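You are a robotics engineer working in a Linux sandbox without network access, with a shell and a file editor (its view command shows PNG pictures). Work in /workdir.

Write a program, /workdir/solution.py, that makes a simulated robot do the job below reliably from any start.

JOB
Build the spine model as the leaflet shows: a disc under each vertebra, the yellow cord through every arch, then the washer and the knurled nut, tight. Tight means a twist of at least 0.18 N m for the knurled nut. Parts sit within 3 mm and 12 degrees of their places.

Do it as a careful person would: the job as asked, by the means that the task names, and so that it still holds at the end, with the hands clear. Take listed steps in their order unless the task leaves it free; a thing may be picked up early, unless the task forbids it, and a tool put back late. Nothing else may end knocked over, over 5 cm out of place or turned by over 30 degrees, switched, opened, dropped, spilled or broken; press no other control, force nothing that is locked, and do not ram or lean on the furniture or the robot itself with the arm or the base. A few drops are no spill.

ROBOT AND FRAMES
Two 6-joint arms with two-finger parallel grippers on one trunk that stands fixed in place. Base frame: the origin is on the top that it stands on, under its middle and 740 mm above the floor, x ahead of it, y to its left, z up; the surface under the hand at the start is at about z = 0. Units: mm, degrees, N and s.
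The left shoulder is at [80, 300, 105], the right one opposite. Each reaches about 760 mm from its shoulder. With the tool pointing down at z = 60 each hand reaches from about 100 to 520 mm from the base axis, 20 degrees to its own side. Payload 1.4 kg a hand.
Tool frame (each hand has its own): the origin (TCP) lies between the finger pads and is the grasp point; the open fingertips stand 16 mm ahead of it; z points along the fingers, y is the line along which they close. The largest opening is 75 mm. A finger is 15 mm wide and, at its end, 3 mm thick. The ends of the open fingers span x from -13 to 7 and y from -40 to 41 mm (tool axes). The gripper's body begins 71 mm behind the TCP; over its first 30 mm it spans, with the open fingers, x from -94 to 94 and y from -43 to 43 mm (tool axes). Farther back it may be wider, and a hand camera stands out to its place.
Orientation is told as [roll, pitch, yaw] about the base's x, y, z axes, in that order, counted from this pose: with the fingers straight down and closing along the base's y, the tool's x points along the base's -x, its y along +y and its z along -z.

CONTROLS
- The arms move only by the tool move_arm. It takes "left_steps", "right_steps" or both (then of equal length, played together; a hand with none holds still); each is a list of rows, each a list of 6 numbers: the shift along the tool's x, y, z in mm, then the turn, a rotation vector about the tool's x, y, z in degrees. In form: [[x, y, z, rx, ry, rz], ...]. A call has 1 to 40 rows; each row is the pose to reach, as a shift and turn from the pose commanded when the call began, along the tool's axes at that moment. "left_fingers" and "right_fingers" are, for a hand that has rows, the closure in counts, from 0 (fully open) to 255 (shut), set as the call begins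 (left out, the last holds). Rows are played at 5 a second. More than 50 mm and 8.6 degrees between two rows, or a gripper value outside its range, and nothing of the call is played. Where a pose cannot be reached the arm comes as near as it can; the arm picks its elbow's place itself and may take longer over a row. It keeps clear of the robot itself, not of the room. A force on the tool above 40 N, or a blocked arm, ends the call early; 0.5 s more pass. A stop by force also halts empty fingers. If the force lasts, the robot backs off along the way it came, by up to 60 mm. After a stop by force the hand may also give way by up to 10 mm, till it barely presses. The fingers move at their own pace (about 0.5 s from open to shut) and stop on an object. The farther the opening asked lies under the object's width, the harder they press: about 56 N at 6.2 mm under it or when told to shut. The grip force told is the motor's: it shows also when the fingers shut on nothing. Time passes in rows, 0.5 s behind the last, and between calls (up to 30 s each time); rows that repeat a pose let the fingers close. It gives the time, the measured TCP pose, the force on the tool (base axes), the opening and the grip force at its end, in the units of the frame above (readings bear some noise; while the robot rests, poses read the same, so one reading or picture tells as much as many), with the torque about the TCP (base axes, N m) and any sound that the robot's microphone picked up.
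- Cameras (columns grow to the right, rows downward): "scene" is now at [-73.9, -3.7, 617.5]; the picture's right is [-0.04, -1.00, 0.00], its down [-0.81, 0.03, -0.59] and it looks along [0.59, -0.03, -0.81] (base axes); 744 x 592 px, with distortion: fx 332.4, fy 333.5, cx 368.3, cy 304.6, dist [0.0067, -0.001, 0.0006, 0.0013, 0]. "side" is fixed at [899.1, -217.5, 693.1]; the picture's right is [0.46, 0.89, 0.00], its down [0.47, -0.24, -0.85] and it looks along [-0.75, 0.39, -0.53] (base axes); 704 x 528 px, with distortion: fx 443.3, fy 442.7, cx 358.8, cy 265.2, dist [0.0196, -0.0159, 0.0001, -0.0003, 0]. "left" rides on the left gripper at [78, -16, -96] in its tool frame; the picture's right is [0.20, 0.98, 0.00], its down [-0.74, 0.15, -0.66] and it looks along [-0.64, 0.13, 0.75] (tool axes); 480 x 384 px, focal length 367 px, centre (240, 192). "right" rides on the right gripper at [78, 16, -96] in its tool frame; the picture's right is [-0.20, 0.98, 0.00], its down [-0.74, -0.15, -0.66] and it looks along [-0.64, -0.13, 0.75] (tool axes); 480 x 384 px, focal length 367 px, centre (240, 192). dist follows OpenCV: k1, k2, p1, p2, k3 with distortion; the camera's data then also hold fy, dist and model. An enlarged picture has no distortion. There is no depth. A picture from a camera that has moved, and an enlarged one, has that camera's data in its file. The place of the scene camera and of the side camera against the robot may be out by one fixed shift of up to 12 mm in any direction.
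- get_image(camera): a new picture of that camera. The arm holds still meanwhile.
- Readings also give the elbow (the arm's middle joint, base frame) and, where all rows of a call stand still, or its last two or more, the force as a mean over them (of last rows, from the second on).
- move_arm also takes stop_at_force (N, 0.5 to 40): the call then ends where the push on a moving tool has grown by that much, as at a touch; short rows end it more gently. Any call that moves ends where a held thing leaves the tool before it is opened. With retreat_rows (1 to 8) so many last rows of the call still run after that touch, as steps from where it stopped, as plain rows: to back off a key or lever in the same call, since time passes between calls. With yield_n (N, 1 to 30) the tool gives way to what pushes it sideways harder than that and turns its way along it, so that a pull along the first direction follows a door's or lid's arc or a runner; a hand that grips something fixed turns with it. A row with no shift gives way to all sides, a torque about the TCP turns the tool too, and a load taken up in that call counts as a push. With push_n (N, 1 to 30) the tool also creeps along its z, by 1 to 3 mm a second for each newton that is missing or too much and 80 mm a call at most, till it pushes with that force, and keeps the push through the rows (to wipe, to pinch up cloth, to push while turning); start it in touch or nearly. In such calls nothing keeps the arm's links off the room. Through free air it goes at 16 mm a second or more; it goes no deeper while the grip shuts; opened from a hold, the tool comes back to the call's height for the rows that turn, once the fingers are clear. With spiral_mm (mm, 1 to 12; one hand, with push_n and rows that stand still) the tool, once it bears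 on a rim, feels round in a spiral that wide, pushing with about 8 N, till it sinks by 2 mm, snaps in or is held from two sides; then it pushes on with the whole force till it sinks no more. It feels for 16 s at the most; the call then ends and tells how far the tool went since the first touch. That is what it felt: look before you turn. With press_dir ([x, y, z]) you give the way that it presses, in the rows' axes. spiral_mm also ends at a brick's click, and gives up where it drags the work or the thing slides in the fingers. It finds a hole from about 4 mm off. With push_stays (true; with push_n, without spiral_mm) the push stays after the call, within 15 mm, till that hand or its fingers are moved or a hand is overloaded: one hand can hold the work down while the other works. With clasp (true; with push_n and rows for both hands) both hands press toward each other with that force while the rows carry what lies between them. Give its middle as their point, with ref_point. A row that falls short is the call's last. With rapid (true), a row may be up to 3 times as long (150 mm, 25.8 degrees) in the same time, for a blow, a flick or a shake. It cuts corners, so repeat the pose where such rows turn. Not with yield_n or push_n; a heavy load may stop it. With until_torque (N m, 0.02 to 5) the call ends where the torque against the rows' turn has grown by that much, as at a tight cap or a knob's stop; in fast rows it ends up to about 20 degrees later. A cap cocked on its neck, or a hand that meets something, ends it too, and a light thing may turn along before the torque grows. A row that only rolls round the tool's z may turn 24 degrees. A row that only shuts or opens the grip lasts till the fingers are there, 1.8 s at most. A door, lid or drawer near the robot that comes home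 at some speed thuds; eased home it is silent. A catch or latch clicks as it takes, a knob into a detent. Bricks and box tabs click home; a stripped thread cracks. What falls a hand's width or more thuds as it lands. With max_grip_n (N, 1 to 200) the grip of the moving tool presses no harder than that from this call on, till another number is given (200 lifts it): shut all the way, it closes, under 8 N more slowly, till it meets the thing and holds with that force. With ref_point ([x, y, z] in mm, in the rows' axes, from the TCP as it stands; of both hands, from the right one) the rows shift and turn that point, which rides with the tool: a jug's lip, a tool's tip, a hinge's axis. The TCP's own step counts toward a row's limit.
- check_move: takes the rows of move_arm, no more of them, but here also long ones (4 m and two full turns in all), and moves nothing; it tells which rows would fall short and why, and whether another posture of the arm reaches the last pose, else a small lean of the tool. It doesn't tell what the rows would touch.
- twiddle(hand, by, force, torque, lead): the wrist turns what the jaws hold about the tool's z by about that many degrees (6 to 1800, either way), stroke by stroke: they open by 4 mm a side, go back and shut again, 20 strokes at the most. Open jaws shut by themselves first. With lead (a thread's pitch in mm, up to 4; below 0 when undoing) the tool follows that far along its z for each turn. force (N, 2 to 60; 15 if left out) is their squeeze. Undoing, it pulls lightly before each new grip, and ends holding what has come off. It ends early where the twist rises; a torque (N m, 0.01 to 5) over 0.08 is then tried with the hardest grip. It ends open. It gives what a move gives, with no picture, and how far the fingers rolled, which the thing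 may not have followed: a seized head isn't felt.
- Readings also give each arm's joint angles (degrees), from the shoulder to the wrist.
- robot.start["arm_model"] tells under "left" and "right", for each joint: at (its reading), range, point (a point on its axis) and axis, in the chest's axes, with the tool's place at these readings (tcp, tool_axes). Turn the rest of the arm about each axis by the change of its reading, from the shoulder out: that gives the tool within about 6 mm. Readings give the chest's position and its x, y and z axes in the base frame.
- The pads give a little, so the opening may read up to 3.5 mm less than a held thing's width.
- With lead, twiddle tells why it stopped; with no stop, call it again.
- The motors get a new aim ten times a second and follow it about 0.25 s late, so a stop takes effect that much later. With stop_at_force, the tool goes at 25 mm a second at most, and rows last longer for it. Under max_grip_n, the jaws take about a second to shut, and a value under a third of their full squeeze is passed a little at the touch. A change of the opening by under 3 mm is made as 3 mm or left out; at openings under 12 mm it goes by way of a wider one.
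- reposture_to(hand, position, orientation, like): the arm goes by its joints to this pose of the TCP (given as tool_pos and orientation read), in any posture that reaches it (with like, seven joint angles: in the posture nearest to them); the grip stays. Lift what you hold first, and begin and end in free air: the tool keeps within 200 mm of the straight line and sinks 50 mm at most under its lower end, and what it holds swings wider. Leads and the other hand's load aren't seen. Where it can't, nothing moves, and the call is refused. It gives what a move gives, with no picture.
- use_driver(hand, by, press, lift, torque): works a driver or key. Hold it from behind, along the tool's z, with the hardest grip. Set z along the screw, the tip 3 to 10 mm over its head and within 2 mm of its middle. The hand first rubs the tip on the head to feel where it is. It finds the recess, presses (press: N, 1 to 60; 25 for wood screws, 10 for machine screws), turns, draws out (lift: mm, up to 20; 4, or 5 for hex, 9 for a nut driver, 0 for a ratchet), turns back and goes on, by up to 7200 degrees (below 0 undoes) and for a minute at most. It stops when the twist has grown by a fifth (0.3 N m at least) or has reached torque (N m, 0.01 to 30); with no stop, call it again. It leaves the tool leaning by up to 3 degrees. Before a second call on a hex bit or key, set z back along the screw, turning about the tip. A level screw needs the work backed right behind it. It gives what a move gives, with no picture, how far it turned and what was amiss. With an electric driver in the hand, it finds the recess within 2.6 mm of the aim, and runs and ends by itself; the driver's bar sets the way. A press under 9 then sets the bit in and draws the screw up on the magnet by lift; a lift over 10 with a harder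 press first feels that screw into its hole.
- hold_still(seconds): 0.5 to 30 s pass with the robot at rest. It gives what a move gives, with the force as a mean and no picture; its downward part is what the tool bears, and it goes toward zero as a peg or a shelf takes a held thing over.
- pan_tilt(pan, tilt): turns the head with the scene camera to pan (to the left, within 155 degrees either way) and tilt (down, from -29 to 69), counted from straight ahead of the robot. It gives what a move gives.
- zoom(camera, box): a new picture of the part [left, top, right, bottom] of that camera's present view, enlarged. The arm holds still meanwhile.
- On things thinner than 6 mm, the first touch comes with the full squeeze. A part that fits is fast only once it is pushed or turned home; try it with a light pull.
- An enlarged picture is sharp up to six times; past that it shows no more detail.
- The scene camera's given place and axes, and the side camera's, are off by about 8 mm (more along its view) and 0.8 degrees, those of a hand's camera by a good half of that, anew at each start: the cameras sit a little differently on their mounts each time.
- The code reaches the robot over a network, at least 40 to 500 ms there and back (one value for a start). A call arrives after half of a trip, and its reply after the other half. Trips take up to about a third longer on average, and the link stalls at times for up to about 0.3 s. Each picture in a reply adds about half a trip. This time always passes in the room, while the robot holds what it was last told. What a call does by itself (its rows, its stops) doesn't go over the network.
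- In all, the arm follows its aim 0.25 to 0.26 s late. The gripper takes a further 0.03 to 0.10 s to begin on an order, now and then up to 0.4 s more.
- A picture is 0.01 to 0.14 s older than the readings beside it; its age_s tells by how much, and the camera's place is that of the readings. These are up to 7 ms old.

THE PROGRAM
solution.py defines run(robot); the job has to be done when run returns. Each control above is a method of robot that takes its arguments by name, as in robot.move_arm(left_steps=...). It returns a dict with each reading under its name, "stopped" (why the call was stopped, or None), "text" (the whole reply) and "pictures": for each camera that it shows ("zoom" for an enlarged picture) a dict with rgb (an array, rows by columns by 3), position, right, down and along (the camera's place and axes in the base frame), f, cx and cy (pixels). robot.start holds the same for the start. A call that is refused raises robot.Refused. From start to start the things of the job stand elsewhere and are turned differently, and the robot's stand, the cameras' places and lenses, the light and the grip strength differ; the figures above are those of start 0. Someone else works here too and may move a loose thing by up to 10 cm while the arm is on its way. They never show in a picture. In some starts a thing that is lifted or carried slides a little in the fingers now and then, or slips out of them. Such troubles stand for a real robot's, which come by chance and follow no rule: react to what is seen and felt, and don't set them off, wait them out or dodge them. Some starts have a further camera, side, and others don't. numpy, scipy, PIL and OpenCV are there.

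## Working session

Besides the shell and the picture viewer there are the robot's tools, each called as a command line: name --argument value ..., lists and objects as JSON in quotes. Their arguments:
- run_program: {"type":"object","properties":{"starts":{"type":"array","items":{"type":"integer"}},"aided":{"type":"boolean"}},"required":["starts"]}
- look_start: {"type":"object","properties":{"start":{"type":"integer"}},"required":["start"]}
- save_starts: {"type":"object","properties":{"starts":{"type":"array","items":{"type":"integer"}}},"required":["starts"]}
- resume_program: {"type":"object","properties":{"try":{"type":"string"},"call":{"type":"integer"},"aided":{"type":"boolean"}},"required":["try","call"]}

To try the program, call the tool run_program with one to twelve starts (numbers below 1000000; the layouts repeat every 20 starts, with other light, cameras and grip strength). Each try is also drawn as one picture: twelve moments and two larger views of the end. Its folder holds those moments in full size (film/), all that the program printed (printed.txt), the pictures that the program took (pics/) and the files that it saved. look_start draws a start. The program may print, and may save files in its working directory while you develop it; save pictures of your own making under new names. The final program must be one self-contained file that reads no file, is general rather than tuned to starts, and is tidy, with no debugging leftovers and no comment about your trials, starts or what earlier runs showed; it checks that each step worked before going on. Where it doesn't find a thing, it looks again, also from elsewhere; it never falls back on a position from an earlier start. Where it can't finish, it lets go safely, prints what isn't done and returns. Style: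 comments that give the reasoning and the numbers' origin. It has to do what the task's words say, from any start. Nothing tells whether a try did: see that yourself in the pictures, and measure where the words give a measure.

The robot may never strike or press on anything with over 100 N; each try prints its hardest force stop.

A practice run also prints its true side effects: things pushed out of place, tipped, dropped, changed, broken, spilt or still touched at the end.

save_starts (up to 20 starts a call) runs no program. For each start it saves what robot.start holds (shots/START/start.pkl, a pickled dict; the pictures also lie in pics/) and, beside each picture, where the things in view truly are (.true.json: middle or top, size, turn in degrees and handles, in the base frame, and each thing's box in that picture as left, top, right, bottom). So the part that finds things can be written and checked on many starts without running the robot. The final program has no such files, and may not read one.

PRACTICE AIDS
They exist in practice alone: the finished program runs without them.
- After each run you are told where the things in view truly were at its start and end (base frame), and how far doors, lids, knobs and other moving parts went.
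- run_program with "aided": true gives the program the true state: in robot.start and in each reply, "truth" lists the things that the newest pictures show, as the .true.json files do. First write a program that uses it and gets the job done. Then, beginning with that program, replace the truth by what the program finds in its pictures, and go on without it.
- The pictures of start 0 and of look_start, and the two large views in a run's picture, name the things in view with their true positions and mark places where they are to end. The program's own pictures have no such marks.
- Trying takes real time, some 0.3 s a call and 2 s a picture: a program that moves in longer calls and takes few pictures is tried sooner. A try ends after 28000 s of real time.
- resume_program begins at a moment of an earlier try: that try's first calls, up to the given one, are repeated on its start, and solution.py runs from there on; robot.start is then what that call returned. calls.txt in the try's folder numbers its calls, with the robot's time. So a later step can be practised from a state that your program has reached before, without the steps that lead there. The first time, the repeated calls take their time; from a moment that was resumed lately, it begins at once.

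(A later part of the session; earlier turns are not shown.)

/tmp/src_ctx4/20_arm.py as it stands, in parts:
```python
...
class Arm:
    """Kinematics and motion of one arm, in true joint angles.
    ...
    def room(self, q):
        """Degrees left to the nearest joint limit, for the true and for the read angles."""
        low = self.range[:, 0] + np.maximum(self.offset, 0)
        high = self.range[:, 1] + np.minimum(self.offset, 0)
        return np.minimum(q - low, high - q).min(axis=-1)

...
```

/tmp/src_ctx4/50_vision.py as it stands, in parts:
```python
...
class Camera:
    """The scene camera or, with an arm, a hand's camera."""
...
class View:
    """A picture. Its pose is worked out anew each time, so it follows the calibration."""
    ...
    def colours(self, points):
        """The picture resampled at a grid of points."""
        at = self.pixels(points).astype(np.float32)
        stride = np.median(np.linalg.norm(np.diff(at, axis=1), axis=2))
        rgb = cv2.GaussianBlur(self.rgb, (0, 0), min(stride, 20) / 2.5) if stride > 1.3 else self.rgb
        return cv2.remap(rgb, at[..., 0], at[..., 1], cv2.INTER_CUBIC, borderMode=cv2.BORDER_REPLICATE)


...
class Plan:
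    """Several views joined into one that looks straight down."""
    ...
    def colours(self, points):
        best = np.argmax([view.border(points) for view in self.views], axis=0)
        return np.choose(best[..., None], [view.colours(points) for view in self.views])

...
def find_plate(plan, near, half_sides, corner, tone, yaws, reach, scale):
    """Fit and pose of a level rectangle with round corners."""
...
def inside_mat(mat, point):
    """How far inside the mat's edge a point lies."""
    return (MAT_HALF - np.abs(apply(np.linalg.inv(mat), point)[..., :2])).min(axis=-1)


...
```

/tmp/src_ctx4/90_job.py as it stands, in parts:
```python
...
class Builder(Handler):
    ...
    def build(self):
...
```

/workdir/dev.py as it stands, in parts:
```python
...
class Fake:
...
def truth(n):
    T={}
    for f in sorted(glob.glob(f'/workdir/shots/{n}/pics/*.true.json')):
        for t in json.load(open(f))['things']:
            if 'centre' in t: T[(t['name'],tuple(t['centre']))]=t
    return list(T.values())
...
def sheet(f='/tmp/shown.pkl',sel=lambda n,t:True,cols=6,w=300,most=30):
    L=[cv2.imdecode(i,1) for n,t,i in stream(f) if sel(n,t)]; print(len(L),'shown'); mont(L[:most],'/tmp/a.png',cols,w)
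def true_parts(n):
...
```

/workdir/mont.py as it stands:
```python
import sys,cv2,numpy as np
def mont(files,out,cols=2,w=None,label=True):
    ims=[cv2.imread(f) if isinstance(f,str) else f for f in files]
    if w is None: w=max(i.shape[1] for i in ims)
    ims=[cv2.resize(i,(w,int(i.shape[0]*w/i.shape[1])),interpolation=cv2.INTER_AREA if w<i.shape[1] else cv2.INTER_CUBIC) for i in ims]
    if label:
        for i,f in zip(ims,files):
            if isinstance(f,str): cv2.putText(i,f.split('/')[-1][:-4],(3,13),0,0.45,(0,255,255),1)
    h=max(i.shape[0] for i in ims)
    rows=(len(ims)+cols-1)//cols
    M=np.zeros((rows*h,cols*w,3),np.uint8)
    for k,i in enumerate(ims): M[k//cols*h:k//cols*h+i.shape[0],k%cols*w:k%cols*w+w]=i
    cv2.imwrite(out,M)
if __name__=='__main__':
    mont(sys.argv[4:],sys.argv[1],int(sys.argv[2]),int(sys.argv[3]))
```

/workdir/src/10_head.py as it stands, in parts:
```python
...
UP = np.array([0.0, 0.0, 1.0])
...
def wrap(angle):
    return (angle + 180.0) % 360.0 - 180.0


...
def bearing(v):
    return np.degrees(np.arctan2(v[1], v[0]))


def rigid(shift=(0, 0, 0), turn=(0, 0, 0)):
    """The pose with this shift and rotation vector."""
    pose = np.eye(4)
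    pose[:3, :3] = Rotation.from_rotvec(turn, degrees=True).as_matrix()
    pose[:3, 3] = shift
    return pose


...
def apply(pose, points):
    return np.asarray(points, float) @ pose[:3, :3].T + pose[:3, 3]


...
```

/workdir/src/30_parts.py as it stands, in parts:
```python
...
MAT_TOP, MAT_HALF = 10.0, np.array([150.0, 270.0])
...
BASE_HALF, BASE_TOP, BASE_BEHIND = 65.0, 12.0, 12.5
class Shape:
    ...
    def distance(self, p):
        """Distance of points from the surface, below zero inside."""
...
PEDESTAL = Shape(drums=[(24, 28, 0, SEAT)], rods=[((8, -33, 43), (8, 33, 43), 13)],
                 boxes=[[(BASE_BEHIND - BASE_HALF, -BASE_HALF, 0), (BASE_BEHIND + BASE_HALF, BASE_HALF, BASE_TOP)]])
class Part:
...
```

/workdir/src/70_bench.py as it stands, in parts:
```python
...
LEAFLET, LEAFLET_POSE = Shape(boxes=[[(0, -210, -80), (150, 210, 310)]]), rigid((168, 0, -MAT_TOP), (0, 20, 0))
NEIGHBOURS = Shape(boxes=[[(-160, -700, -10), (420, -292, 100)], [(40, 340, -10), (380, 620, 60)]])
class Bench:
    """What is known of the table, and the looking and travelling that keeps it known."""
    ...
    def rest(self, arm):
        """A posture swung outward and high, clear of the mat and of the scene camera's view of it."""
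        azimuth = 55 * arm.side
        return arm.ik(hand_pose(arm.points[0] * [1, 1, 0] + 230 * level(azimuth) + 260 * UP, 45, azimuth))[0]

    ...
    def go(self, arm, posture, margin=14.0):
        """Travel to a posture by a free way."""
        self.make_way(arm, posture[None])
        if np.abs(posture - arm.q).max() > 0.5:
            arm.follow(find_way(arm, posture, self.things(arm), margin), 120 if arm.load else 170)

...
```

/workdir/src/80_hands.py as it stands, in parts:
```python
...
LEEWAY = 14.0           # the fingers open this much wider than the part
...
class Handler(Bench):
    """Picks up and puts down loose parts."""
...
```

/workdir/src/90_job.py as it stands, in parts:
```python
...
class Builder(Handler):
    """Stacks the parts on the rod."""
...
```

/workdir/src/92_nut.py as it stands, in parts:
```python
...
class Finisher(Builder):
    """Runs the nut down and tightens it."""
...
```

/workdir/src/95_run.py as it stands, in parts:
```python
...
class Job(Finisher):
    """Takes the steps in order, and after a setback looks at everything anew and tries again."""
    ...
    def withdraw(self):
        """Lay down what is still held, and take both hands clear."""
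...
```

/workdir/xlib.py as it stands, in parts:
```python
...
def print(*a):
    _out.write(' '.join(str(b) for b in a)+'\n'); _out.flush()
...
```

```bash
cd /workdir && cat > kintest.py <<'E'
"""planning only: python3 kintest.py 0 1 2 ..."""
import sys,time,dev
from dev import *
dev.quiet|={'lower','arrived','gripped','beside','stroke','tighten','fetch'}
def play(arm,path,trim=True,**o):
    if arm.room(np.array(path)).min()<0: print('  out of range',arm.name)
    arm.read=np.array(path[-1],float); arm.aim=arm.q; arm.command=arm.read
Arm.play=play
def fingers(arm,counts,rows=3,**o):
    w=np.interp(counts,[0,80,115,130,180,255],[75,51,41,37,22,0])
    if counts==255: w=arm.width if arm.load else 26 if len(J.stack)==12 else arm.width-LEEWAY-2
    arm.link.reply[arm.name+'_width']=w
Arm.fingers=fingers
Handler.look_at=lambda *a:None
Builder.sight_hole=lambda *a:np.zeros(3)
Camera.look=lambda *a:None
class S:
    def __init__(s,part): s.part=part; s.score=1
Builder.sight_stacked=lambda s,v,p,r:S(p)
dev.show=lambda *a:None
dev.quiet|={'seated','nut'}
def review(s):
    for arm in s.arms: s.go(arm,s.rest(arm))
Bench.review=review
cnt=[0]
def felt(s,arm,what):
    cnt[0]+=1; return cnt[0]*(10 if what=='force' else .05)
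Finisher.felt=felt
def make(n):
    J=Job(Fake(n))
    plan=Plan([View(J.scene,J.link.robot.start['pictures']['scene'])])
    J.mat=find_plate(plan,(330,10,MAT_TOP),MAT_HALF,12,(-2,1,1),range(-25,26),130,0.4)[1]
    t=next(t for t in truth(n) if t['name']=='spine stand')
    J.stand=rigid([*t['centre'][:2],MAT_TOP],(t['yaw']+90)*UP)@rigid((-BASE_BEHIND,0,0))
    J.loose=[Part(k,rigid(c-k.height/2*UP,yaw*UP)) for k,c,yaw,tilt in true_parts(n)]
    for arm in J.arms: arm.play([J.rest(arm)])
    return J
if __name__=='__main__':
  for n in map(int,sys.argv[1:]):
    t=time.process_time(); J=make(n); print('== layout',n,'stand',J.stand[:2,3],'parts',len(J.loose))
    try: J.build(); J.withdraw()
    except Trouble as e: print('FAILED',e)
    print('cpu %.0f'%(time.process_time()-t),flush=True)
E
export OMP_NUM_THREADS=1 OPENBLAS_NUM_THREADS=1
(timeout 560 python3 kintest.py 0 1 2 3 4 5 6 7 8 9 > /tmp/k0.txt 2>&1 &) ; timeout 560 python3 kintest.py 10 11 12 13 14 15 16 17 18 19 > /tmp/k1.txt 2>&1; cat /tmp/k0.txt /tmp/k1.txt | cut -c1-200 | uniq -c | cut -c5-
```

```text
  1 == layout 0 stand [280.55  79.91] parts 12
  8 [0] TROUBLE no hand can get at the purple vertebra
  1 FAILED no hand can get at the purple vertebra
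  1 cpu 6
  1 == layout 1 stand [336.55 -19.09] parts 12
  1 [0] stage green vertebra left [ 274.85 -129.56   10.5 ] -94.00 -> [ 274.85 -129.56   10.  ] -38.44 grip [ 0.25 -0.04 -0.97] 10.00
  1 [0] stage orange vertebra left [257.06 162.1   10.5 ] 110.00 -> [257.06 162.1   10.  ] 10.00 grip [ 0.  0. -1.] 20.00
  1 [0] stage disc left [ 289. -289.   10.] -98.00 -> [ 285.19 -267.03   10.04] -68.35 grip [ 0.7   0.12 -0.71] 10.00
  1 [0] steady right [299.62 -63.4   37.91] [ 0.37  0.64 -0.67] [-43.05 -40.64 -54.28] 10 [0.2, -0.7, -0.4]
  1 [0] swing left [14.9] [-113.1]
  1 [0] TROUBLE the nut binds above the washer
  1 [0] steady right [299.62 -63.4   37.91] [ 0.37  0.64 -0.67] [-43.05 -40.64 -54.28] 100 [0.2, -0.7, -0.4]
  1 [0] swing left [14.9] [-113.1]
  1 [0] TROUBLE the nut binds above the washer
  1 [0] steady right [299.62 -63.4   37.91] [ 0.37  0.64 -0.67] [-43.05 -40.64 -54.28] 190 [0.2, -0.7, -0.4]
  1 [0] swing left [14.9] [-113.1]
  1 [0] TROUBLE the nut binds above the washer
  1 [0] steady right [299.62 -63.4   37.91] [ 0.37  0.64 -0.67] [-43.05 -40.64 -54.28] 280 [0.2, -0.7, -0.4]
  1 [0] swing left [14.9] [-113.1]
  1 [0] TROUBLE the nut binds above the washer
  1 FAILED the nut binds above the washer
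  1 cpu 13
  1 == layout 2 stand [302.51  13.56] parts 12
  1 [0] stage purple vertebra right [ 407.08 -197.51   10.5 ] 12.00 -> [ 339.96 -184.86   10.  ] -27.66 grip [ 0.  0. -1.] 20.00
  1 [0] stage orange vertebra left [267.92 269.48  10.5 ] -92.00 -> [256.49 261.38  10.  ] 58.89 grip [ 0.  0. -1.] 0.00
  1 [0] steady right [277.08 -41.72  37.91] [ 0.48  0.57 -0.67] [-39.98 -47.53 -56.7 ] 370 [0.0, -0.9, 0.4]
  1 [0] swing left [14.28] [-113.72]
  1 [0] TROUBLE the nut binds above the washer
  1 [0] steady right [277.08 -41.72  37.91] [ 0.48  0.57 -0.67] [-39.98 -47.53 -56.7 ] 460 [0.0, -0.9, 0.4]
  1 [0] swing left [14.28] [-113.72]
  1 [0] TROUBLE the nut binds above the washer
  1 [0] steady right [277.08 -41.72  37.91] [ 0.48  0.57 -0.67] [-39.98 -47.53 -56.7 ] 550 [0.0, -0.9, 0.4]
  1 [0] swing left [14.28] [-113.72]
  1 [0] TROUBLE the nut binds above the washer
  1 [0] steady right [277.08 -41.72  37.91] [ 0.48  0.57 -0.67] [-39.98 -47.53 -56.7 ] 640 [0.0, -0.9, 0.4]
  1 [0] swing left [14.28] [-113.72]
  1 [0] TROUBLE the nut binds above the washer
  1 FAILED the nut binds above the washer
  1 cpu 13
  1 == layout 3 stand [281.62   4.26] parts 12
  1 [0] stage purple vertebra right [ 405.8  -195.19   10.5 ] 18.00 -> [183.34  88.98   9.98] 77.39 grip [ 0.26  0.   -0.97] 0.00
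  1 [0] TROUBLE the right arm finds no free way
  1 [0] steady right [246.12 -41.35  37.91] [ 0.43  0.6  -0.67] [-36.03 -50.03 -55.42] 730 [0.9, 0.0, -0.4]
  1 [0] swing left [10.86] [-117.14]
  1 [0] TROUBLE the nut binds above the washer
  1 [0] steady right [246.12 -41.35  37.91] [ 0.43  0.6  -0.67] [-36.03 -50.03 -55.42] 820 [0.9, 0.0, -0.4]
  1 [0] swing left [10.86] [-117.14]
  1 [0] TROUBLE the nut binds above the washer
  1 [0] steady right [246.12 -41.35  37.91] [ 0.43  0.6  -0.67] [-36.03 -50.03 -55.42] 910 [0.9, 0.0, -0.4]
  1 [0] swing left [10.86] [-117.14]
  1 [0] TROUBLE the nut binds above the washer
  1 [0] steady right [246.12 -41.35  37.91] [ 0.43  0.6  -0.67] [-36.03 -50.03 -55.42] 1000 [0.9, 0.0, -0.4]
  1 [0] swing left [10.86] [-117.14]
  1 [0] TROUBLE the nut binds above the washer
  1 FAILED the nut binds above the washer
  1 cpu 21
  1 == layout 4 stand [278.41  11.52] parts 12
  1 [0] stage purple vertebra right [ 429.99 -206.06   10.5 ] 11.00 -> [254.37 129.73  10.02] 170.65 grip [ 0.  0. -1.] 10.00
  1 [0] stage blue vertebra left [391.83 133.15  10.5 ] -9.00 -> [391.83 133.15  10.  ] -156.67 grip [ 0.  0. -1.] 20.00
  1 [0] stage orange vertebra left [274.46 233.5   10.5 ] 91.00 -> [274.46 233.5   10.  ] -122.19 grip [ 0.  0. -1.] 0.00
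  1 [0] stage red vertebra left [ 378.6  -113.69   10.5 ] -5.00 -> [374.37 159.73  10.02] -134.02 grip [ 0.48  0.13 -0.87] 15.00
  1 [0] stage nut right [507.  -43.   10.5] -56.00 -> [464.37 -50.27  10.02] 31.70 grip [ 0.35  0.61 -0.71] 60.00
  1 [0] steady left [294.8   70.13  37.91] [-0.   -0.74 -0.67] [-27.29  30.81 -41.13] 1090 [0.4, -0.4, 0.7]
  1 [0] swing right [118.95] [-9.05]
  1 [0] TROUBLE the nut binds above the washer
  1 [0] steady left [294.8   70.13  37.91] [-0.   -0.74 -0.67] [-27.29  30.81 -41.13] 1180 [0.4, -0.4, 0.7]
  1 [0] swing right [118.95] [-9.05]
  1 [0] TROUBLE the nut binds above the washer
  1 [0] steady right [306.98 -41.59  37.91] [-0.03  0.74 -0.67] [-26.92 -32.92 -44.3 ] 1270 [0.3, 0.7, 0.1]
  1 [0] swing left [11.16] [-116.84]
  1 [0] TROUBLE the nut binds above the washer
  1 [0] steady right [306.98 -41.59  37.91] [-0.03  0.74 -0.67] [-26.92 -32.92 -44.3 ] 1360 [0.3, 0.7, 0.1]
  1 [0] swing left [11.16] [-116.84]
  1 [0] TROUBLE the nut binds above the washer
  1 FAILED the nut binds above the washer
  1 cpu 25
  1 == layout 5 stand [266.5   3. ] parts 12
  8 [0] TROUBLE no hand can get at the purple vertebra
  1 FAILED no hand can get at the purple vertebra
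  1 cpu 6
  1 == layout 6 stand [332.5    1.78] parts 12
  1 [0] stage disc right [ 344. -265.   10.] 29.00 -> [ 347.23 -236.98   10.06] 12.38 grip [ 0.  0. -1.] 60.00
  1 [0] steady right [307.27 -53.88  37.91] [ 0.37  0.64 -0.67] [-42.98 -41.18 -55.29] 1450 [0.1, -0.3, 0.1]
  1 [0] swing left [16.41] [-111.59]
  1 [0] TROUBLE the nut binds above the washer
  1 [0] steady right [307.27 -53.88  37.91] [ 0.37  0.64 -0.67] [-42.98 -41.18 -55.29] 1540 [0.1, -0.3, 0.1]
  1 [0] swing left [16.41] [-111.59]
  1 [0] TROUBLE the nut binds above the washer
  1 [0] steady right [307.27 -53.88  37.91] [ 0.37  0.64 -0.67] [-42.98 -41.18 -55.29] 1630 [0.1, -0.3, 0.1]
  1 [0] swing left [16.41] [-111.59]
  1 [0] TROUBLE the nut binds above the washer
  1 [0] steady right [307.27 -53.88  37.91] [ 0.37  0.64 -0.67] [-42.98 -41.18 -55.29] 1720 [0.1, -0.3, 0.1]
  1 [0] swing left [16.41] [-111.59]
  1 [0] TROUBLE the nut binds above the washer
  1 FAILED the nut binds above the washer
  1 cpu 11
  1 == layout 7 stand [310.5    5.78] parts 12
  1 [0] stage purple vertebra right [ 409.99 -207.06   10.5 ] 11.00 -> [208.14  82.01  10.  ] 68.81 grip [ 0.  0. -1.] 0.00
  1 [0] stage disc right [ 326. -255.   10.] 148.00 -> [ 358.14 -217.99   10.  ] 135.42 grip [ 0.  0. -1.] 60.00
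  8 [0] TROUBLE no hand can get at the disc
  1 FAILED no hand can get at the disc
  1 cpu 11
  1 == layout 8 stand [335.52   5.35] parts 12
  1 [0] stage orange vertebra left [294.2  196.98  10.5 ] 115.00 -> [294.2  196.98  10.  ] 21.25 grip [ 0.  0. -1.] 20.00
  1 [0] steady right [311.99 -51.02  37.91] [ 0.37  0.64 -0.67] [-43.24 -41.17 -55.81] 1810 [-0.4, 1.1, -0.6]
  1 [0] swing left [17.08] [-110.92]
  1 [0] TROUBLE the nut binds above the washer
  1 [0] steady right [311.99 -51.02  37.91] [ 0.37  0.64 -0.67] [-43.24 -41.17 -55.81] 1900 [-0.4, 1.1, -0.6]
  1 [0] swing left [17.08] [-110.92]
  1 [0] TROUBLE the nut binds above the washer
  1 [0] steady right [311.99 -51.02  37.91] [ 0.37  0.64 -0.67] [-43.24 -41.17 -55.81] 1990 [-0.4, 1.1, -0.6]
  1 [0] swing left [17.08] [-110.92]
  1 [0] TROUBLE the nut binds above the washer
  1 [0] steady right [311.99 -51.02  37.91] [ 0.37  0.64 -0.67] [-43.24 -41.17 -55.81] 2080 [-0.4, 1.1, -0.6]
  1 [0] swing left [17.08] [-110.92]
  1 [0] TROUBLE the nut binds above the washer
  1 FAILED the nut binds above the washer
  1 cpu 12
  1 == layout 9 stand [304.53  -2.87] parts 12
  1 [0] stage orange vertebra left [254.46 238.5   10.5 ] 91.00 -> [246.51 231.07  10.03] 49.73 grip [ 0.  0. -1.] 0.00
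  1 [0] steady right [280.63 -58.66  37.91] [ 0.5   0.55 -0.67] [-41.72 -45.67 -55.98] 2170 [0.8, -0.2, 0.0]
  1 [0] swing left [12.91] [-115.09]
  1 [0] TROUBLE the nut binds above the washer
  1 [0] steady right [280.63 -58.66  37.91] [ 0.5   0.55 -0.67] [-41.72 -45.67 -55.98] 2260 [0.8, -0.2, 0.0]
  1 [0] swing left [12.91] [-115.09]
  1 [0] TROUBLE the nut binds above the washer
  1 [0] steady right [280.63 -58.66  37.91] [ 0.5   0.55 -0.67] [-41.72 -45.67 -55.98] 2350 [0.8, -0.2, 0.0]
  1 [0] swing left [12.91] [-115.09]
  1 [0] TROUBLE the nut binds above the washer
  1 [0] steady right [280.63 -58.66  37.91] [ 0.5   0.55 -0.67] [-41.72 -45.67 -55.98] 2440 [0.8, -0.2, 0.0]
  1 [0] swing left [12.91] [-115.09]
  1 [0] TROUBLE the nut binds above the washer
  1 FAILED the nut binds above the washer
  1 cpu 13
  1 == layout 10 stand [317.52 -17.35] parts 12
  1 [0] stage purple vertebra right [ 400.7  -237.23   10.5 ] 7.00 -> [ 404.34 -229.34   10.03] -63.40 grip [ 0.5  -0.04 -0.87] 5.00
  1 [0] stage orange vertebra left [262.23 275.3   12.5 ] -97.00 -> [248.14 229.47  10.03] 49.44 grip [ 0.  0. -1.] 0.00
  1 [0] stage disc right [ 328. -286.   10.] 20.00 -> [ 342.86 -256.15   10.03] 8.81 grip [ 0.  0. -1.] 60.00
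  1 [0] steady right [288.9  -71.38  37.91] [ 0.37  0.65 -0.67] [-42.74 -40.48 -53.28] 10 [0.2, -0.1, 0.1]
  1 [0] swing left [13.05] [-114.95]
  1 [0] TROUBLE the nut binds above the washer
  1 [0] steady right [288.9  -71.38  37.91] [ 0.37  0.65 -0.67] [-42.74 -40.48 -53.28] 100 [0.2, -0.1, 0.1]
  1 [0] swing left [13.05] [-114.95]
  1 [0] TROUBLE the nut binds above the washer
  1 [0] steady right [288.9  -71.38  37.91] [ 0.37  0.65 -0.67] [-42.74 -40.48 -53.28] 190 [0.2, -0.1, 0.1]
  1 [0] swing left [13.05] [-114.95]
  1 [0] TROUBLE the nut binds above the washer
  1 [0] steady right [288.9  -71.38  37.91] [ 0.37  0.65 -0.67] [-42.74 -40.48 -53.28] 280 [0.2, -0.1, 0.1]
  1 [0] swing left [13.05] [-114.95]
  1 [0] TROUBLE the nut binds above the washer
  1 FAILED the nut binds above the washer
  1 cpu 13
  1 == layout 11 stand [271.53  -9.87] parts 12
  1 [0] stage green vertebra left [ 242.48 -154.92   10.5 ] 178.00 -> [239.02 104.7    9.97] 41.13 grip [-0.5   0.   -0.87] 0.00
  1 [0] steady right [247.98 -65.96  37.91] [ 0.47  0.58 -0.67] [-38.32 -47.69 -54.43] 370 [-0.2, 0.2, -0.6]
  1 [0] swing left [8.33] [-119.67]
  1 [0] TROUBLE the nut binds above the washer
  1 [0] steady right [247.98 -65.96  37.91] [ 0.47  0.58 -0.67] [-38.32 -47.69 -54.43] 460 [-0.2, 0.2, -0.6]
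  1 [0] swing left [8.33] [-119.67]
  1 [0] TROUBLE the nut binds above the washer
  1 [0] steady right [247.98 -65.96  37.91] [ 0.47  0.58 -0.67] [-38.32 -47.69 -54.43] 550 [-0.2, 0.2, -0.6]
  1 [0] swing left [8.33] [-119.67]
  1 [0] TROUBLE the nut binds above the washer
  1 [0] steady right [247.98 -65.96  37.91] [ 0.47  0.58 -0.67] [-38.32 -47.69 -54.43] 640 [-0.2, 0.2, -0.6]
  1 [0] swing left [8.33] [-119.67]
  1 [0] TROUBLE the nut binds above the washer
  1 FAILED the nut binds above the washer
  1 cpu 18
  1 == layout 12 stand [325.57  43.69] parts 12
  1 [0] stage purple vertebra left [ 442.53 -160.3    10.5 ] 16.00 -> [231.41 134.79  10.04] 31.07 grip [ 0.66 -0.24 -0.71] 20.00
  1 [0] stage orange vertebra left [238.52 246.92  10.5 ] -2.00 -> [238.52 246.92  10.  ] 53.45 grip [ 0.  0. -1.] 0.00
  1 [0] steady right [305.22 -13.92  37.91] [ 0.32  0.67 -0.67] [-39.79 -45.22 -57.95] 730 [0.6, 0.0, 0.2]
  1 [0] swing left [20.03] [-107.97]
  1 [0] TROUBLE the nut binds above the washer
  1 [0] steady right [305.22 -13.92  37.91] [ 0.32  0.67 -0.67] [-39.79 -45.22 -57.95] 820 [0.6, 0.0, 0.2]
  1 [0] swing left [20.03] [-107.97]
  1 [0] TROUBLE the nut binds above the washer
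  1 [0] steady right [305.22 -13.92  37.91] [ 0.32  0.67 -0.67] [-39.79 -45.22 -57.95] 910 [0.6, 0.0, 0.2]
  1 [0] swing left [20.03] [-107.97]
  1 [0] TROUBLE the nut binds above the washer
  1 [0] steady right [305.22 -13.92  37.91] [ 0.32  0.67 -0.67] [-39.79 -45.22 -57.95] 1000 [0.6, 0.0, 0.2]
  1 [0] swing left [20.03] [-107.97]
  1 [0] TROUBLE the nut binds above the washer
  1 FAILED the nut binds above the washer
  1 cpu 14
  1 == layout 13 stand [332.5   11.78] parts 12
  1 [0] stage disc left [624. 286.   0.] -158.00 -> [465.17 242.33  10.03] -128.09 grip [-0.49  0.09 -0.87] 10.00
  1 [0] steady right [307.39 -43.94  37.91] [ 0.36  0.65 -0.67] [-42.23 -42.21 -55.94] 1090 [-0.3, 0.9, -0.4]
  1 [0] swing left [17.41] [-110.59]
  1 [0] TROUBLE the nut binds above the washer
  1 [0] steady right [307.39 -43.94  37.91] [ 0.36  0.65 -0.67] [-42.23 -42.21 -55.94] 1180 [-0.3, 0.9, -0.4]
  1 [0] swing left [17.41] [-110.59]
  1 [0] TROUBLE the nut binds above the washer
  1 [0] steady right [307.39 -43.94  37.91] [ 0.36  0.65 -0.67] [-42.23 -42.21 -55.94] 1270 [-0.3, 0.9, -0.4]
  1 [0] swing left [17.41] [-110.59]
  1 [0] TROUBLE the nut binds above the washer
  1 [0] steady right [307.39 -43.94  37.91] [ 0.36  0.65 -0.67] [-42.23 -42.21 -55.94] 1360 [-0.3, 0.9, -0.4]
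  1 [0] swing left [17.41] [-110.59]
  1 [0] TROUBLE the nut binds above the washer
  1 FAILED the nut binds above the washer
  1 cpu 12
  1 == layout 14 stand [303.5  11. ] parts 12
  1 [0] stage purple vertebra right [ 398.9 -203.6   10.5] 10.00 -> [ 398.9 -203.6   10. ] -9.14 grip [ 0.26  0.   -0.97] 0.00
  1 [0] stage orange vertebra left [224.56 282.42   5.5 ] 36.00 -> [233.82 253.65  10.03] 55.04 grip [ 0.  0. -1.] 15.00
  1 [0] stage disc left [ 219. -236.   10.] -100.00 -> [ 225.44 -226.28   10.03] -72.55 grip [ 0.71  0.   -0.71] 0.00
  1 [0] steady right [276.34 -43.52  37.91] [ 0.48  0.57 -0.67] [-39.99 -47.4  -56.55] 1450 [-0.4, 0.2, -0.6]
  1 [0] swing left [14.11] [-113.89]
  1 [0] TROUBLE the nut binds above the washer
  1 [0] steady right [276.34 -43.52  37.91] [ 0.48  0.57 -0.67] [-39.99 -47.4  -56.55] 1540 [-0.4, 0.2, -0.6]
  1 [0] swing left [14.11] [-113.89]
  1 [0] TROUBLE the nut binds above the washer
  1 [0] steady right [276.34 -43.52  37.91] [ 0.48  0.57 -0.67] [-39.99 -47.4  -56.55] 1630 [-0.4, 0.2, -0.6]
  1 [0] swing left [14.11] [-113.89]
  1 [0] TROUBLE the nut binds above the washer
  1 [0] steady right [276.34 -43.52  37.91] [ 0.48  0.57 -0.67] [-39.99 -47.4  -56.55] 1720 [-0.4, 0.2, -0.6]
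  1 [0] swing left [14.11] [-113.89]
  1 [0] TROUBLE the nut binds above the washer
  1 FAILED the nut binds above the washer
  1 cpu 12
  1 == layout 15 stand [310.55 -10.91] parts 12
  1 [0] stage disc left [ 205. -261.   10.] -148.00 -> [ 196.06 -244.92   10.01] -135.97 grip [ 0.35  0.61 -0.71] 60.00
  1 [0] stage disc left [ 196.06 -244.92   10.01] -135.97 -> [ 196.06 -244.92   10.01] -75.97 grip [ 0.61  0.35 -0.71] 30.00
  2 [0] stage disc left [ 196.06 -244.92   10.01] -75.97 -> [ 196.06 -244.92   10.01] -75.97 grip [ 0.71  0.   -0.71] 0.00
  1 [0] TROUBLE the disc does not come to lie within reach
  4 [0] stage disc left [ 196.06 -244.92   10.01] -75.97 -> [ 196.06 -244.92   10.01] -75.97 grip [ 0.71  0.   -0.71] 0.00
  1 [0] TROUBLE the disc does not come to lie within reach
  4 [0] stage disc left [ 196.06 -244.92   10.01] -75.97 -> [ 196.06 -244.92   10.01] -75.97 grip [ 0.71  0.   -0.71] 0.00
  1 [0] TROUBLE the disc does not come to lie within reach
  4 [0] stage disc left [ 196.06 -244.92   10.01] -75.97 -> [ 196.06 -244.92   10.01] -75.97 grip [ 0.71  0.   -0.71] 0.00
  1 [0] TROUBLE the disc does not come to lie within reach
  4 [0] stage disc left [ 196.06 -244.92   10.01] -75.97 -> [ 196.06 -244.92   10.01] -75.97 grip [ 0.71  0.   -0.71] 0.00
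  1 [0] TROUBLE the disc does not come to lie within reach
  4 [0] stage disc left [ 196.06 -244.92   10.01] -75.97 -> [ 196.06 -244.92   10.01] -75.97 grip [ 0.71  0.   -0.71] 0.00
  1 [0] TROUBLE the disc does not come to lie within reach
  4 [0] stage disc left [ 196.06 -244.92   10.01] -75.97 -> [ 196.06 -244.92   10.01] -75.97 grip [ 0.71  0.   -0.71] 0.00
  1 [0] TROUBLE the disc does not come to lie within reach
  4 [0] stage disc left [ 196.06 -244.92   10.01] -75.97 -> [ 196.06 -244.92   10.01] -75.97 grip [ 0.71  0.   -0.71] 0.00
  1 [0] TROUBLE the disc does not come to lie within reach
  1 FAILED the disc does not come to lie within reach
  1 cpu 48
  1 == layout 16 stand [340.53 -26.13] parts 12
  1 [0] stage purple vertebra right [ 421.65 -246.77   10.5 ] 6.00 -> [ 426.87 -233.72   10.06] -59.74 grip [ 0.49 -0.09 -0.87] 10.00
  1 [0] stage disc left [ 270. -283.   10.] -93.00 -> [ 275.5  -255.82   10.06] -68.80 grip [ 0.71  0.   -0.71] 0.00
  8 [0] TROUBLE no hand can get at the washer
  1 FAILED no hand can get at the washer
  1 cpu 13
  1 == layout 17 stand [297.59  44.48] parts 12
  1 [0] stage green vertebra left [ 277.46 -109.39   10.5 ] 177.00 -> [ 245.99 -110.89    9.99] 9.35 grip [ 0.  0. -1.] 10.00
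  1 [0] stage orange vertebra right [184.41 316.68  12.5 ] -39.00 -> [205.77 216.65   9.99] -59.79 grip [-0.64  0.3  -0.71] 25.00
  1 [0] steady left [265.68  96.63  37.91] [ 0.37 -0.64 -0.67] [-42.57  38.92 -51.09] 1810 [0.0, 0.6, 1.0]
  1 [0] swing right [119.4] [-8.6]
  1 [0] TROUBLE the nut binds above the washer
  1 [0] steady left [265.68  96.63  37.91] [ 0.37 -0.64 -0.67] [-42.57  38.92 -51.09] 1900 [0.0, 0.6, 1.0]
  1 [0] swing right [119.4] [-8.6]
  1 [0] TROUBLE the nut binds above the washer
  1 [0] steady left [265.68  96.63  37.91] [ 0.37 -0.64 -0.67] [-42.57  38.92 -51.09] 1990 [0.0, 0.6, 1.0]
  1 [0] swing right [119.4] [-8.6]
  1 [0] TROUBLE the nut binds above the washer
  1 [0] steady left [265.68  96.63  37.91] [ 0.37 -0.64 -0.67] [-42.57  38.92 -51.09] 2080 [0.0, 0.6, 1.0]
  1 [0] swing right [119.4] [-8.6]
  1 [0] TROUBLE the nut binds above the washer
  1 FAILED the nut binds above the washer
  1 cpu 19
  1 == layout 18 stand [347.59  64.52] parts 12
  1 [0] stage purple vertebra right [ 472.69 -158.76   10.5 ] -98.00 -> [ 424.32 -167.08   10.08] 2.96 grip [ 0.24  0.09 -0.97] 20.00
  3 [0] stage purple vertebra right [ 424.32 -167.08   10.08] 2.96 -> [ 424.32 -167.08   10.08] 2.96 grip [ 0.26  0.   -0.97] 0.00
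  1 [0] TROUBLE the purple vertebra does not come to lie within reach
  4 [0] stage purple vertebra right [ 424.32 -167.08   10.08] 2.96 -> [ 424.32 -167.08   10.08] 2.96 grip [ 0.26  0.   -0.97] 0.00
  1 [0] TROUBLE the purple vertebra does not come to lie within reach
  4 [0] stage purple vertebra right [ 424.32 -167.08   10.08] 2.96 -> [ 424.32 -167.08   10.08] 2.96 grip [ 0.26  0.   -0.97] 0.00
  1 [0] TROUBLE the purple vertebra does not come to lie within reach
  4 [0] stage purple vertebra right [ 424.32 -167.08   10.08] 2.96 -> [ 424.32 -167.08   10.08] 2.96 grip [ 0.26  0.   -0.97] 0.00
  1 [0] TROUBLE the purple vertebra does not come to lie within reach
  4 [0] stage purple vertebra right [ 424.32 -167.08   10.08] 2.96 -> [ 424.32 -167.08   10.08] 2.96 grip [ 0.26  0.   -0.97] 0.00
  1 [0] TROUBLE the purple vertebra does not come to lie within reach
  4 [0] stage purple vertebra right [ 424.32 -167.08   10.08] 2.96 -> [ 424.32 -167.08   10.08] 2.96 grip [ 0.26  0.   -0.97] 0.00
  1 [0] TROUBLE the purple vertebra does not come to lie within reach
  4 [0] stage purple vertebra right [ 424.32 -167.08   10.08] 2.96 -> [ 424.32 -167.08   10.08] 2.96 grip [ 0.26  0.   -0.97] 0.00
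  1 [0] TROUBLE the purple vertebra does not come to lie within reach
  4 [0] stage purple vertebra right [ 424.32 -167.08   10.08] 2.96 -> [ 424.32 -167.08   10.08] 2.96 grip [ 0.26  0.   -0.97] 0.00
  1 [0] TROUBLE the purple vertebra does not come to lie within reach
  1 FAILED the purple vertebra does not come to lie within reach
  1 cpu 28
  1 == layout 19 stand [304.53 -35.87] parts 12
  1 [0] stage purple vertebra right [ 416.29 -243.41   10.5 ] 14.00 -> [433.73 -44.07  10.02] 69.39 grip [ 0.25 -0.04 -0.97] 10.00
  1 [0] stage orange vertebra left [265.92 216.51  10.5 ] -168.00 -> [265.92 216.51  10.  ] 47.91 grip [ 0.  0. -1.] 0.00
  1 [0] steady right [280.25 -91.29  37.91] [ 0.54  0.51 -0.67] [-44.45 -42.1  -54.56] 2170 [0.0, 1.0, 0.1]
  1 [0] swing left [10.05] [-117.95]
  1 [0] TROUBLE the nut binds above the washer
  1 [0] steady right [280.25 -91.29  37.91] [ 0.54  0.51 -0.67] [-44.45 -42.1  -54.56] 2260 [0.0, 1.0, 0.1]
  1 [0] swing left [10.05] [-117.95]
  1 [0] TROUBLE the nut binds above the washer
  1 [0] steady right [280.25 -91.29  37.91] [ 0.54  0.51 -0.67] [-44.45 -42.1  -54.56] 2350 [0.0, 1.0, 0.1]
  1 [0] swing left [10.05] [-117.95]
  1 [0] TROUBLE the nut binds above the washer
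  1 [0] steady right [280.25 -91.29  37.91] [ 0.54  0.51 -0.67] [-44.45 -42.1  -54.56] 2440 [0.0, 1.0, 0.1]
  1 [0] swing left [10.05] [-117.95]
  1 [0] TROUBLE the nut binds above the washer
  1 FAILED the nut binds above the washer
  1 cpu 14
```

```bash
cd /workdir && cat > plan_pic.py <<'E'
from kintest import *
def draw(J,name=''):
    xs=np.arange(660,100,-1.5); ys=np.arange(400,-400,-1.5)
    X,Y=np.meshgrid(xs,ys,indexing='ij'); im=np.full(X.shape+(3,),230,np.uint8)
    P=lambda z: np.c_[X.ravel(),Y.ravel(),np.full(X.size,z)]
    im[(inside_mat(J.mat,P(10))>0).reshape(X.shape)]=(170,170,90)
    col={'purple':(160,40,140),'blue':(200,80,0),'green':(0,160,0),'orange':(0,130,255),'red':(0,0,220),'disc':(255,255,255),'washer':(150,150,150),'nut':(0,0,0)}
    L=[(LEAFLET,J.mat@LEAFLET_POSE,(200,200,200)),(NEIGHBOURS,J.mat,(120,180,200)),(PEDESTAL,J.stand,(60,60,60))]+[(p.kind.shape,p.pose,col[p.kind.name.split()[0]]) for p in J.loose]
    for s,pose,c in L:
        for z in (2,12,20,26): im[(s.distance(apply(np.linalg.inv(pose),P(z)))<0).reshape(X.shape)]=c
    cv2.putText(im,name,(3,15),0,.6,(255,0,255),2); return im
if __name__=='__main__': mont([draw(make(int(n)),n) for n in sys.argv[1:]],'/tmp/a.png',3,500)
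E
python3 plan_pic.py 0 5 7 15 16 18
```

```text
(no output)
```

View /tmp/a.png

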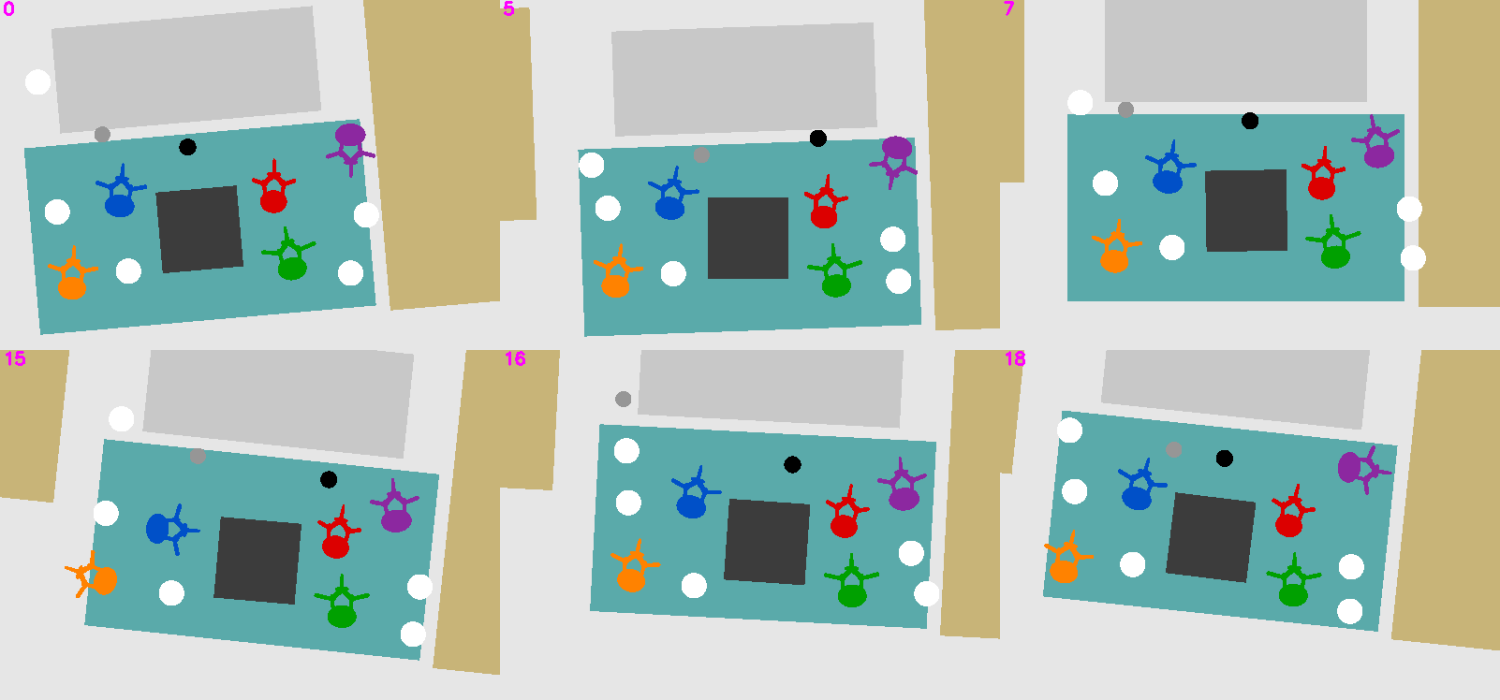

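```bash
cd /workdir && python3 - <<'E'
from kintest import *
for n in range(20):
    J=make(n); inv=np.linalg.inv(J.mat); out=[]
    for t in truth(n):
        if any(w in t['name'] for w in ('vertebra','disc','washer','nut','stand')): continue
        c=apply(inv,t['centre']); out.append('%s %d %d %s y%d'%(t['name'][:10],c[0],c[1],t.get('size',''),wrap(t.get('yaw',0)-bearing(J.mat[:3,0]))))
    print(n,J.mat[:2,3].round(),'%.0f'%bearing(J.mat[:3,0]),' | '.join(out).replace('.0',''))
ims=[cv2.imread(glob.glob(f'shots/{n}/pics/*scene.png')[0])[110:420,130:640] for n in (0,5,7,16)]
mont(ims,'/tmp/a.png',2,760)
E
```

```text
0 [297.  80.] 5 muscle sti -12 -381 [240, 110, 97] y-1 | green lead 115 -472  y-5 | electrothe 115 -475 [540, 300, 10] y-1
1 [358. -21.] 4 muscle sti -8 -360 [240, 110, 97] y1 | blue short 190 448  y-4 | green lead 123 -446  y-4
2 [329.  25.] 3 muscle sti -24 -375 [240, 110, 97] y-1 | electrothe 103 -466 [540, 300, 10] y-1 | suction un 234 -377 [240, 110, 97] y-1
3 [315.  17.] 8 muscle sti -39 -388 [240, 110, 97] y-2 | blue short 199 408  y-8 | green lead 87 -480  y-8
4 [344.  10.] 0 muscle sti -3 -366 [240, 110, 97] y1 | green lead 127 -453  y0 | electrothe 127 -455 [540, 300, 10] y1
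5 [281.   1.] 2 muscle sti -5 -390 [240, 110, 97] y-1 | blue short 224 409  y-2 | suction un 254 -395 [240, 110, 97] y-1
6 [373.   4.] 1 muscle sti -19 -369 [240, 110, 97] y1 | green lead 111 -456  y-1 | electrothe 111 -458 [540, 300, 10] y1
7 [328.  22.] 0 muscle sti -1 -394 [240, 110, 97] y1 | blue short 193 415  y0 | electrothe 130 -480 [540, 300, 10] y1
8 [353.   3.] 3 muscle sti -15 -354 [240, 110, 97] y-1 | green lead 111 -445  y-3 | electrothe 111 -447 [540, 300, 10] y-1
9 [353.  -2.] 4 muscle sti -41 -360 [240, 110, 97] y-1 | green lead 87 -451  y-4 | electrothe 87 -453 [540, 300, 10] y-1
10 [355. -16.] -3 muscle sti -34 -367 [240, 110, 97] y0 | suction un 226 -369 [240, 110, 97] y0 | green lead 95 -456  y3
11 [307. -11.] 4 muscle sti -32 -360 [240, 110, 97] y0 | suction un 228 -361 [240, 110, 97] y0 | blue short 187 442  y-4
12 [360.  58.] 6 muscle sti -30 -375 [240, 110, 97] y0 | green lead 98 -463  y-6 | electrothe 99 -465 [540, 300, 10] y0
13 [349.   0.] 1 muscle sti -11 -353 [240, 110, 97] y0 | green lead 118 -441  y-1 | electrothe 118 -443 [540, 300, 10] y0
14 [350.  12.] -1 muscle sti -35 -366 [240, 110, 97] y1 | green lead 96 -451  y1 | electrothe 96 -453 [540, 300, 10] y1
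15 [340. -19.] -6 muscle sti -26 -377 [240, 110, 97] y0 | suction un 234 -378 [240, 110, 97] y0 | blue short 195 425  y6
16 [378. -21.] -3 muscle sti -41 -356 [240, 110, 97] y-1 | suction un 218 -363 [240, 110, 97] y-1 | electrothe 86 -450 [540, 300, 10] y-1
17 [321.  19.] 7 muscle sti -15 -336 [240, 110, 97] y0 | green lead 113 -425  y-7 | electrothe 113 -427 [540, 300, 10] y0
18 [387.  48.] -6 muscle sti -37 -352 [240, 110, 97] y0 | electrothe 90 -444 [540, 300, 10] y-1 | yellow lea 90 -474  y6
19 [342. -20.] 4 muscle sti -18 -390 [240, 110, 97] y-1 | blue short 209 410  y-4 | suction un 242 -394 [240, 110, 97] y-1
```

View /tmp/a.png

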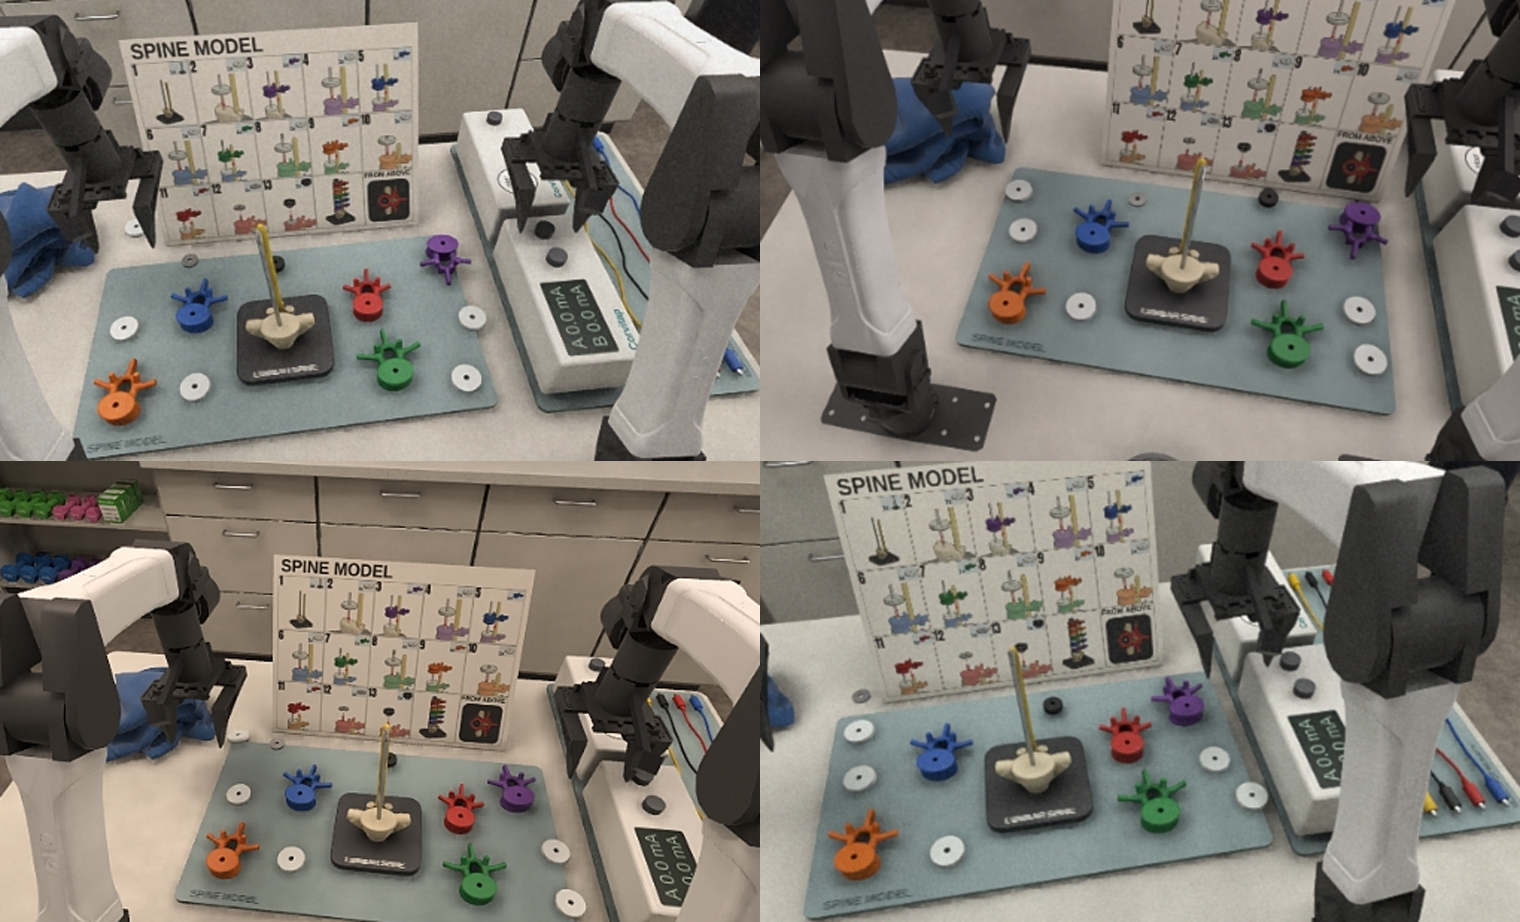

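```bash
cd /workdir && python3 - <<'E'
from kintest import *
ims=[]
for n in range(20):
    J=make(n); v=View(J.scene,J.link.robot.start['pictures']['scene'])
    u,w=np.meshgrid(np.arange(260,-260,-2.),np.arange(340,-40,-2.))
    im=v.colours(apply(J.mat@rigid((175,0,-10),(0,20,0)),np.dstack([0*u,u,w])))[:,:,::-1].copy()
    cv2.rectangle(im,(25,15),(235,170),(0,0,255),1); cv2.putText(im,str(n),(3,15),0,.6,(255,0,255),2); ims.append(im)
mont(ims,'/tmp/a.png',5,300)
E
```

```text
(no output)
```

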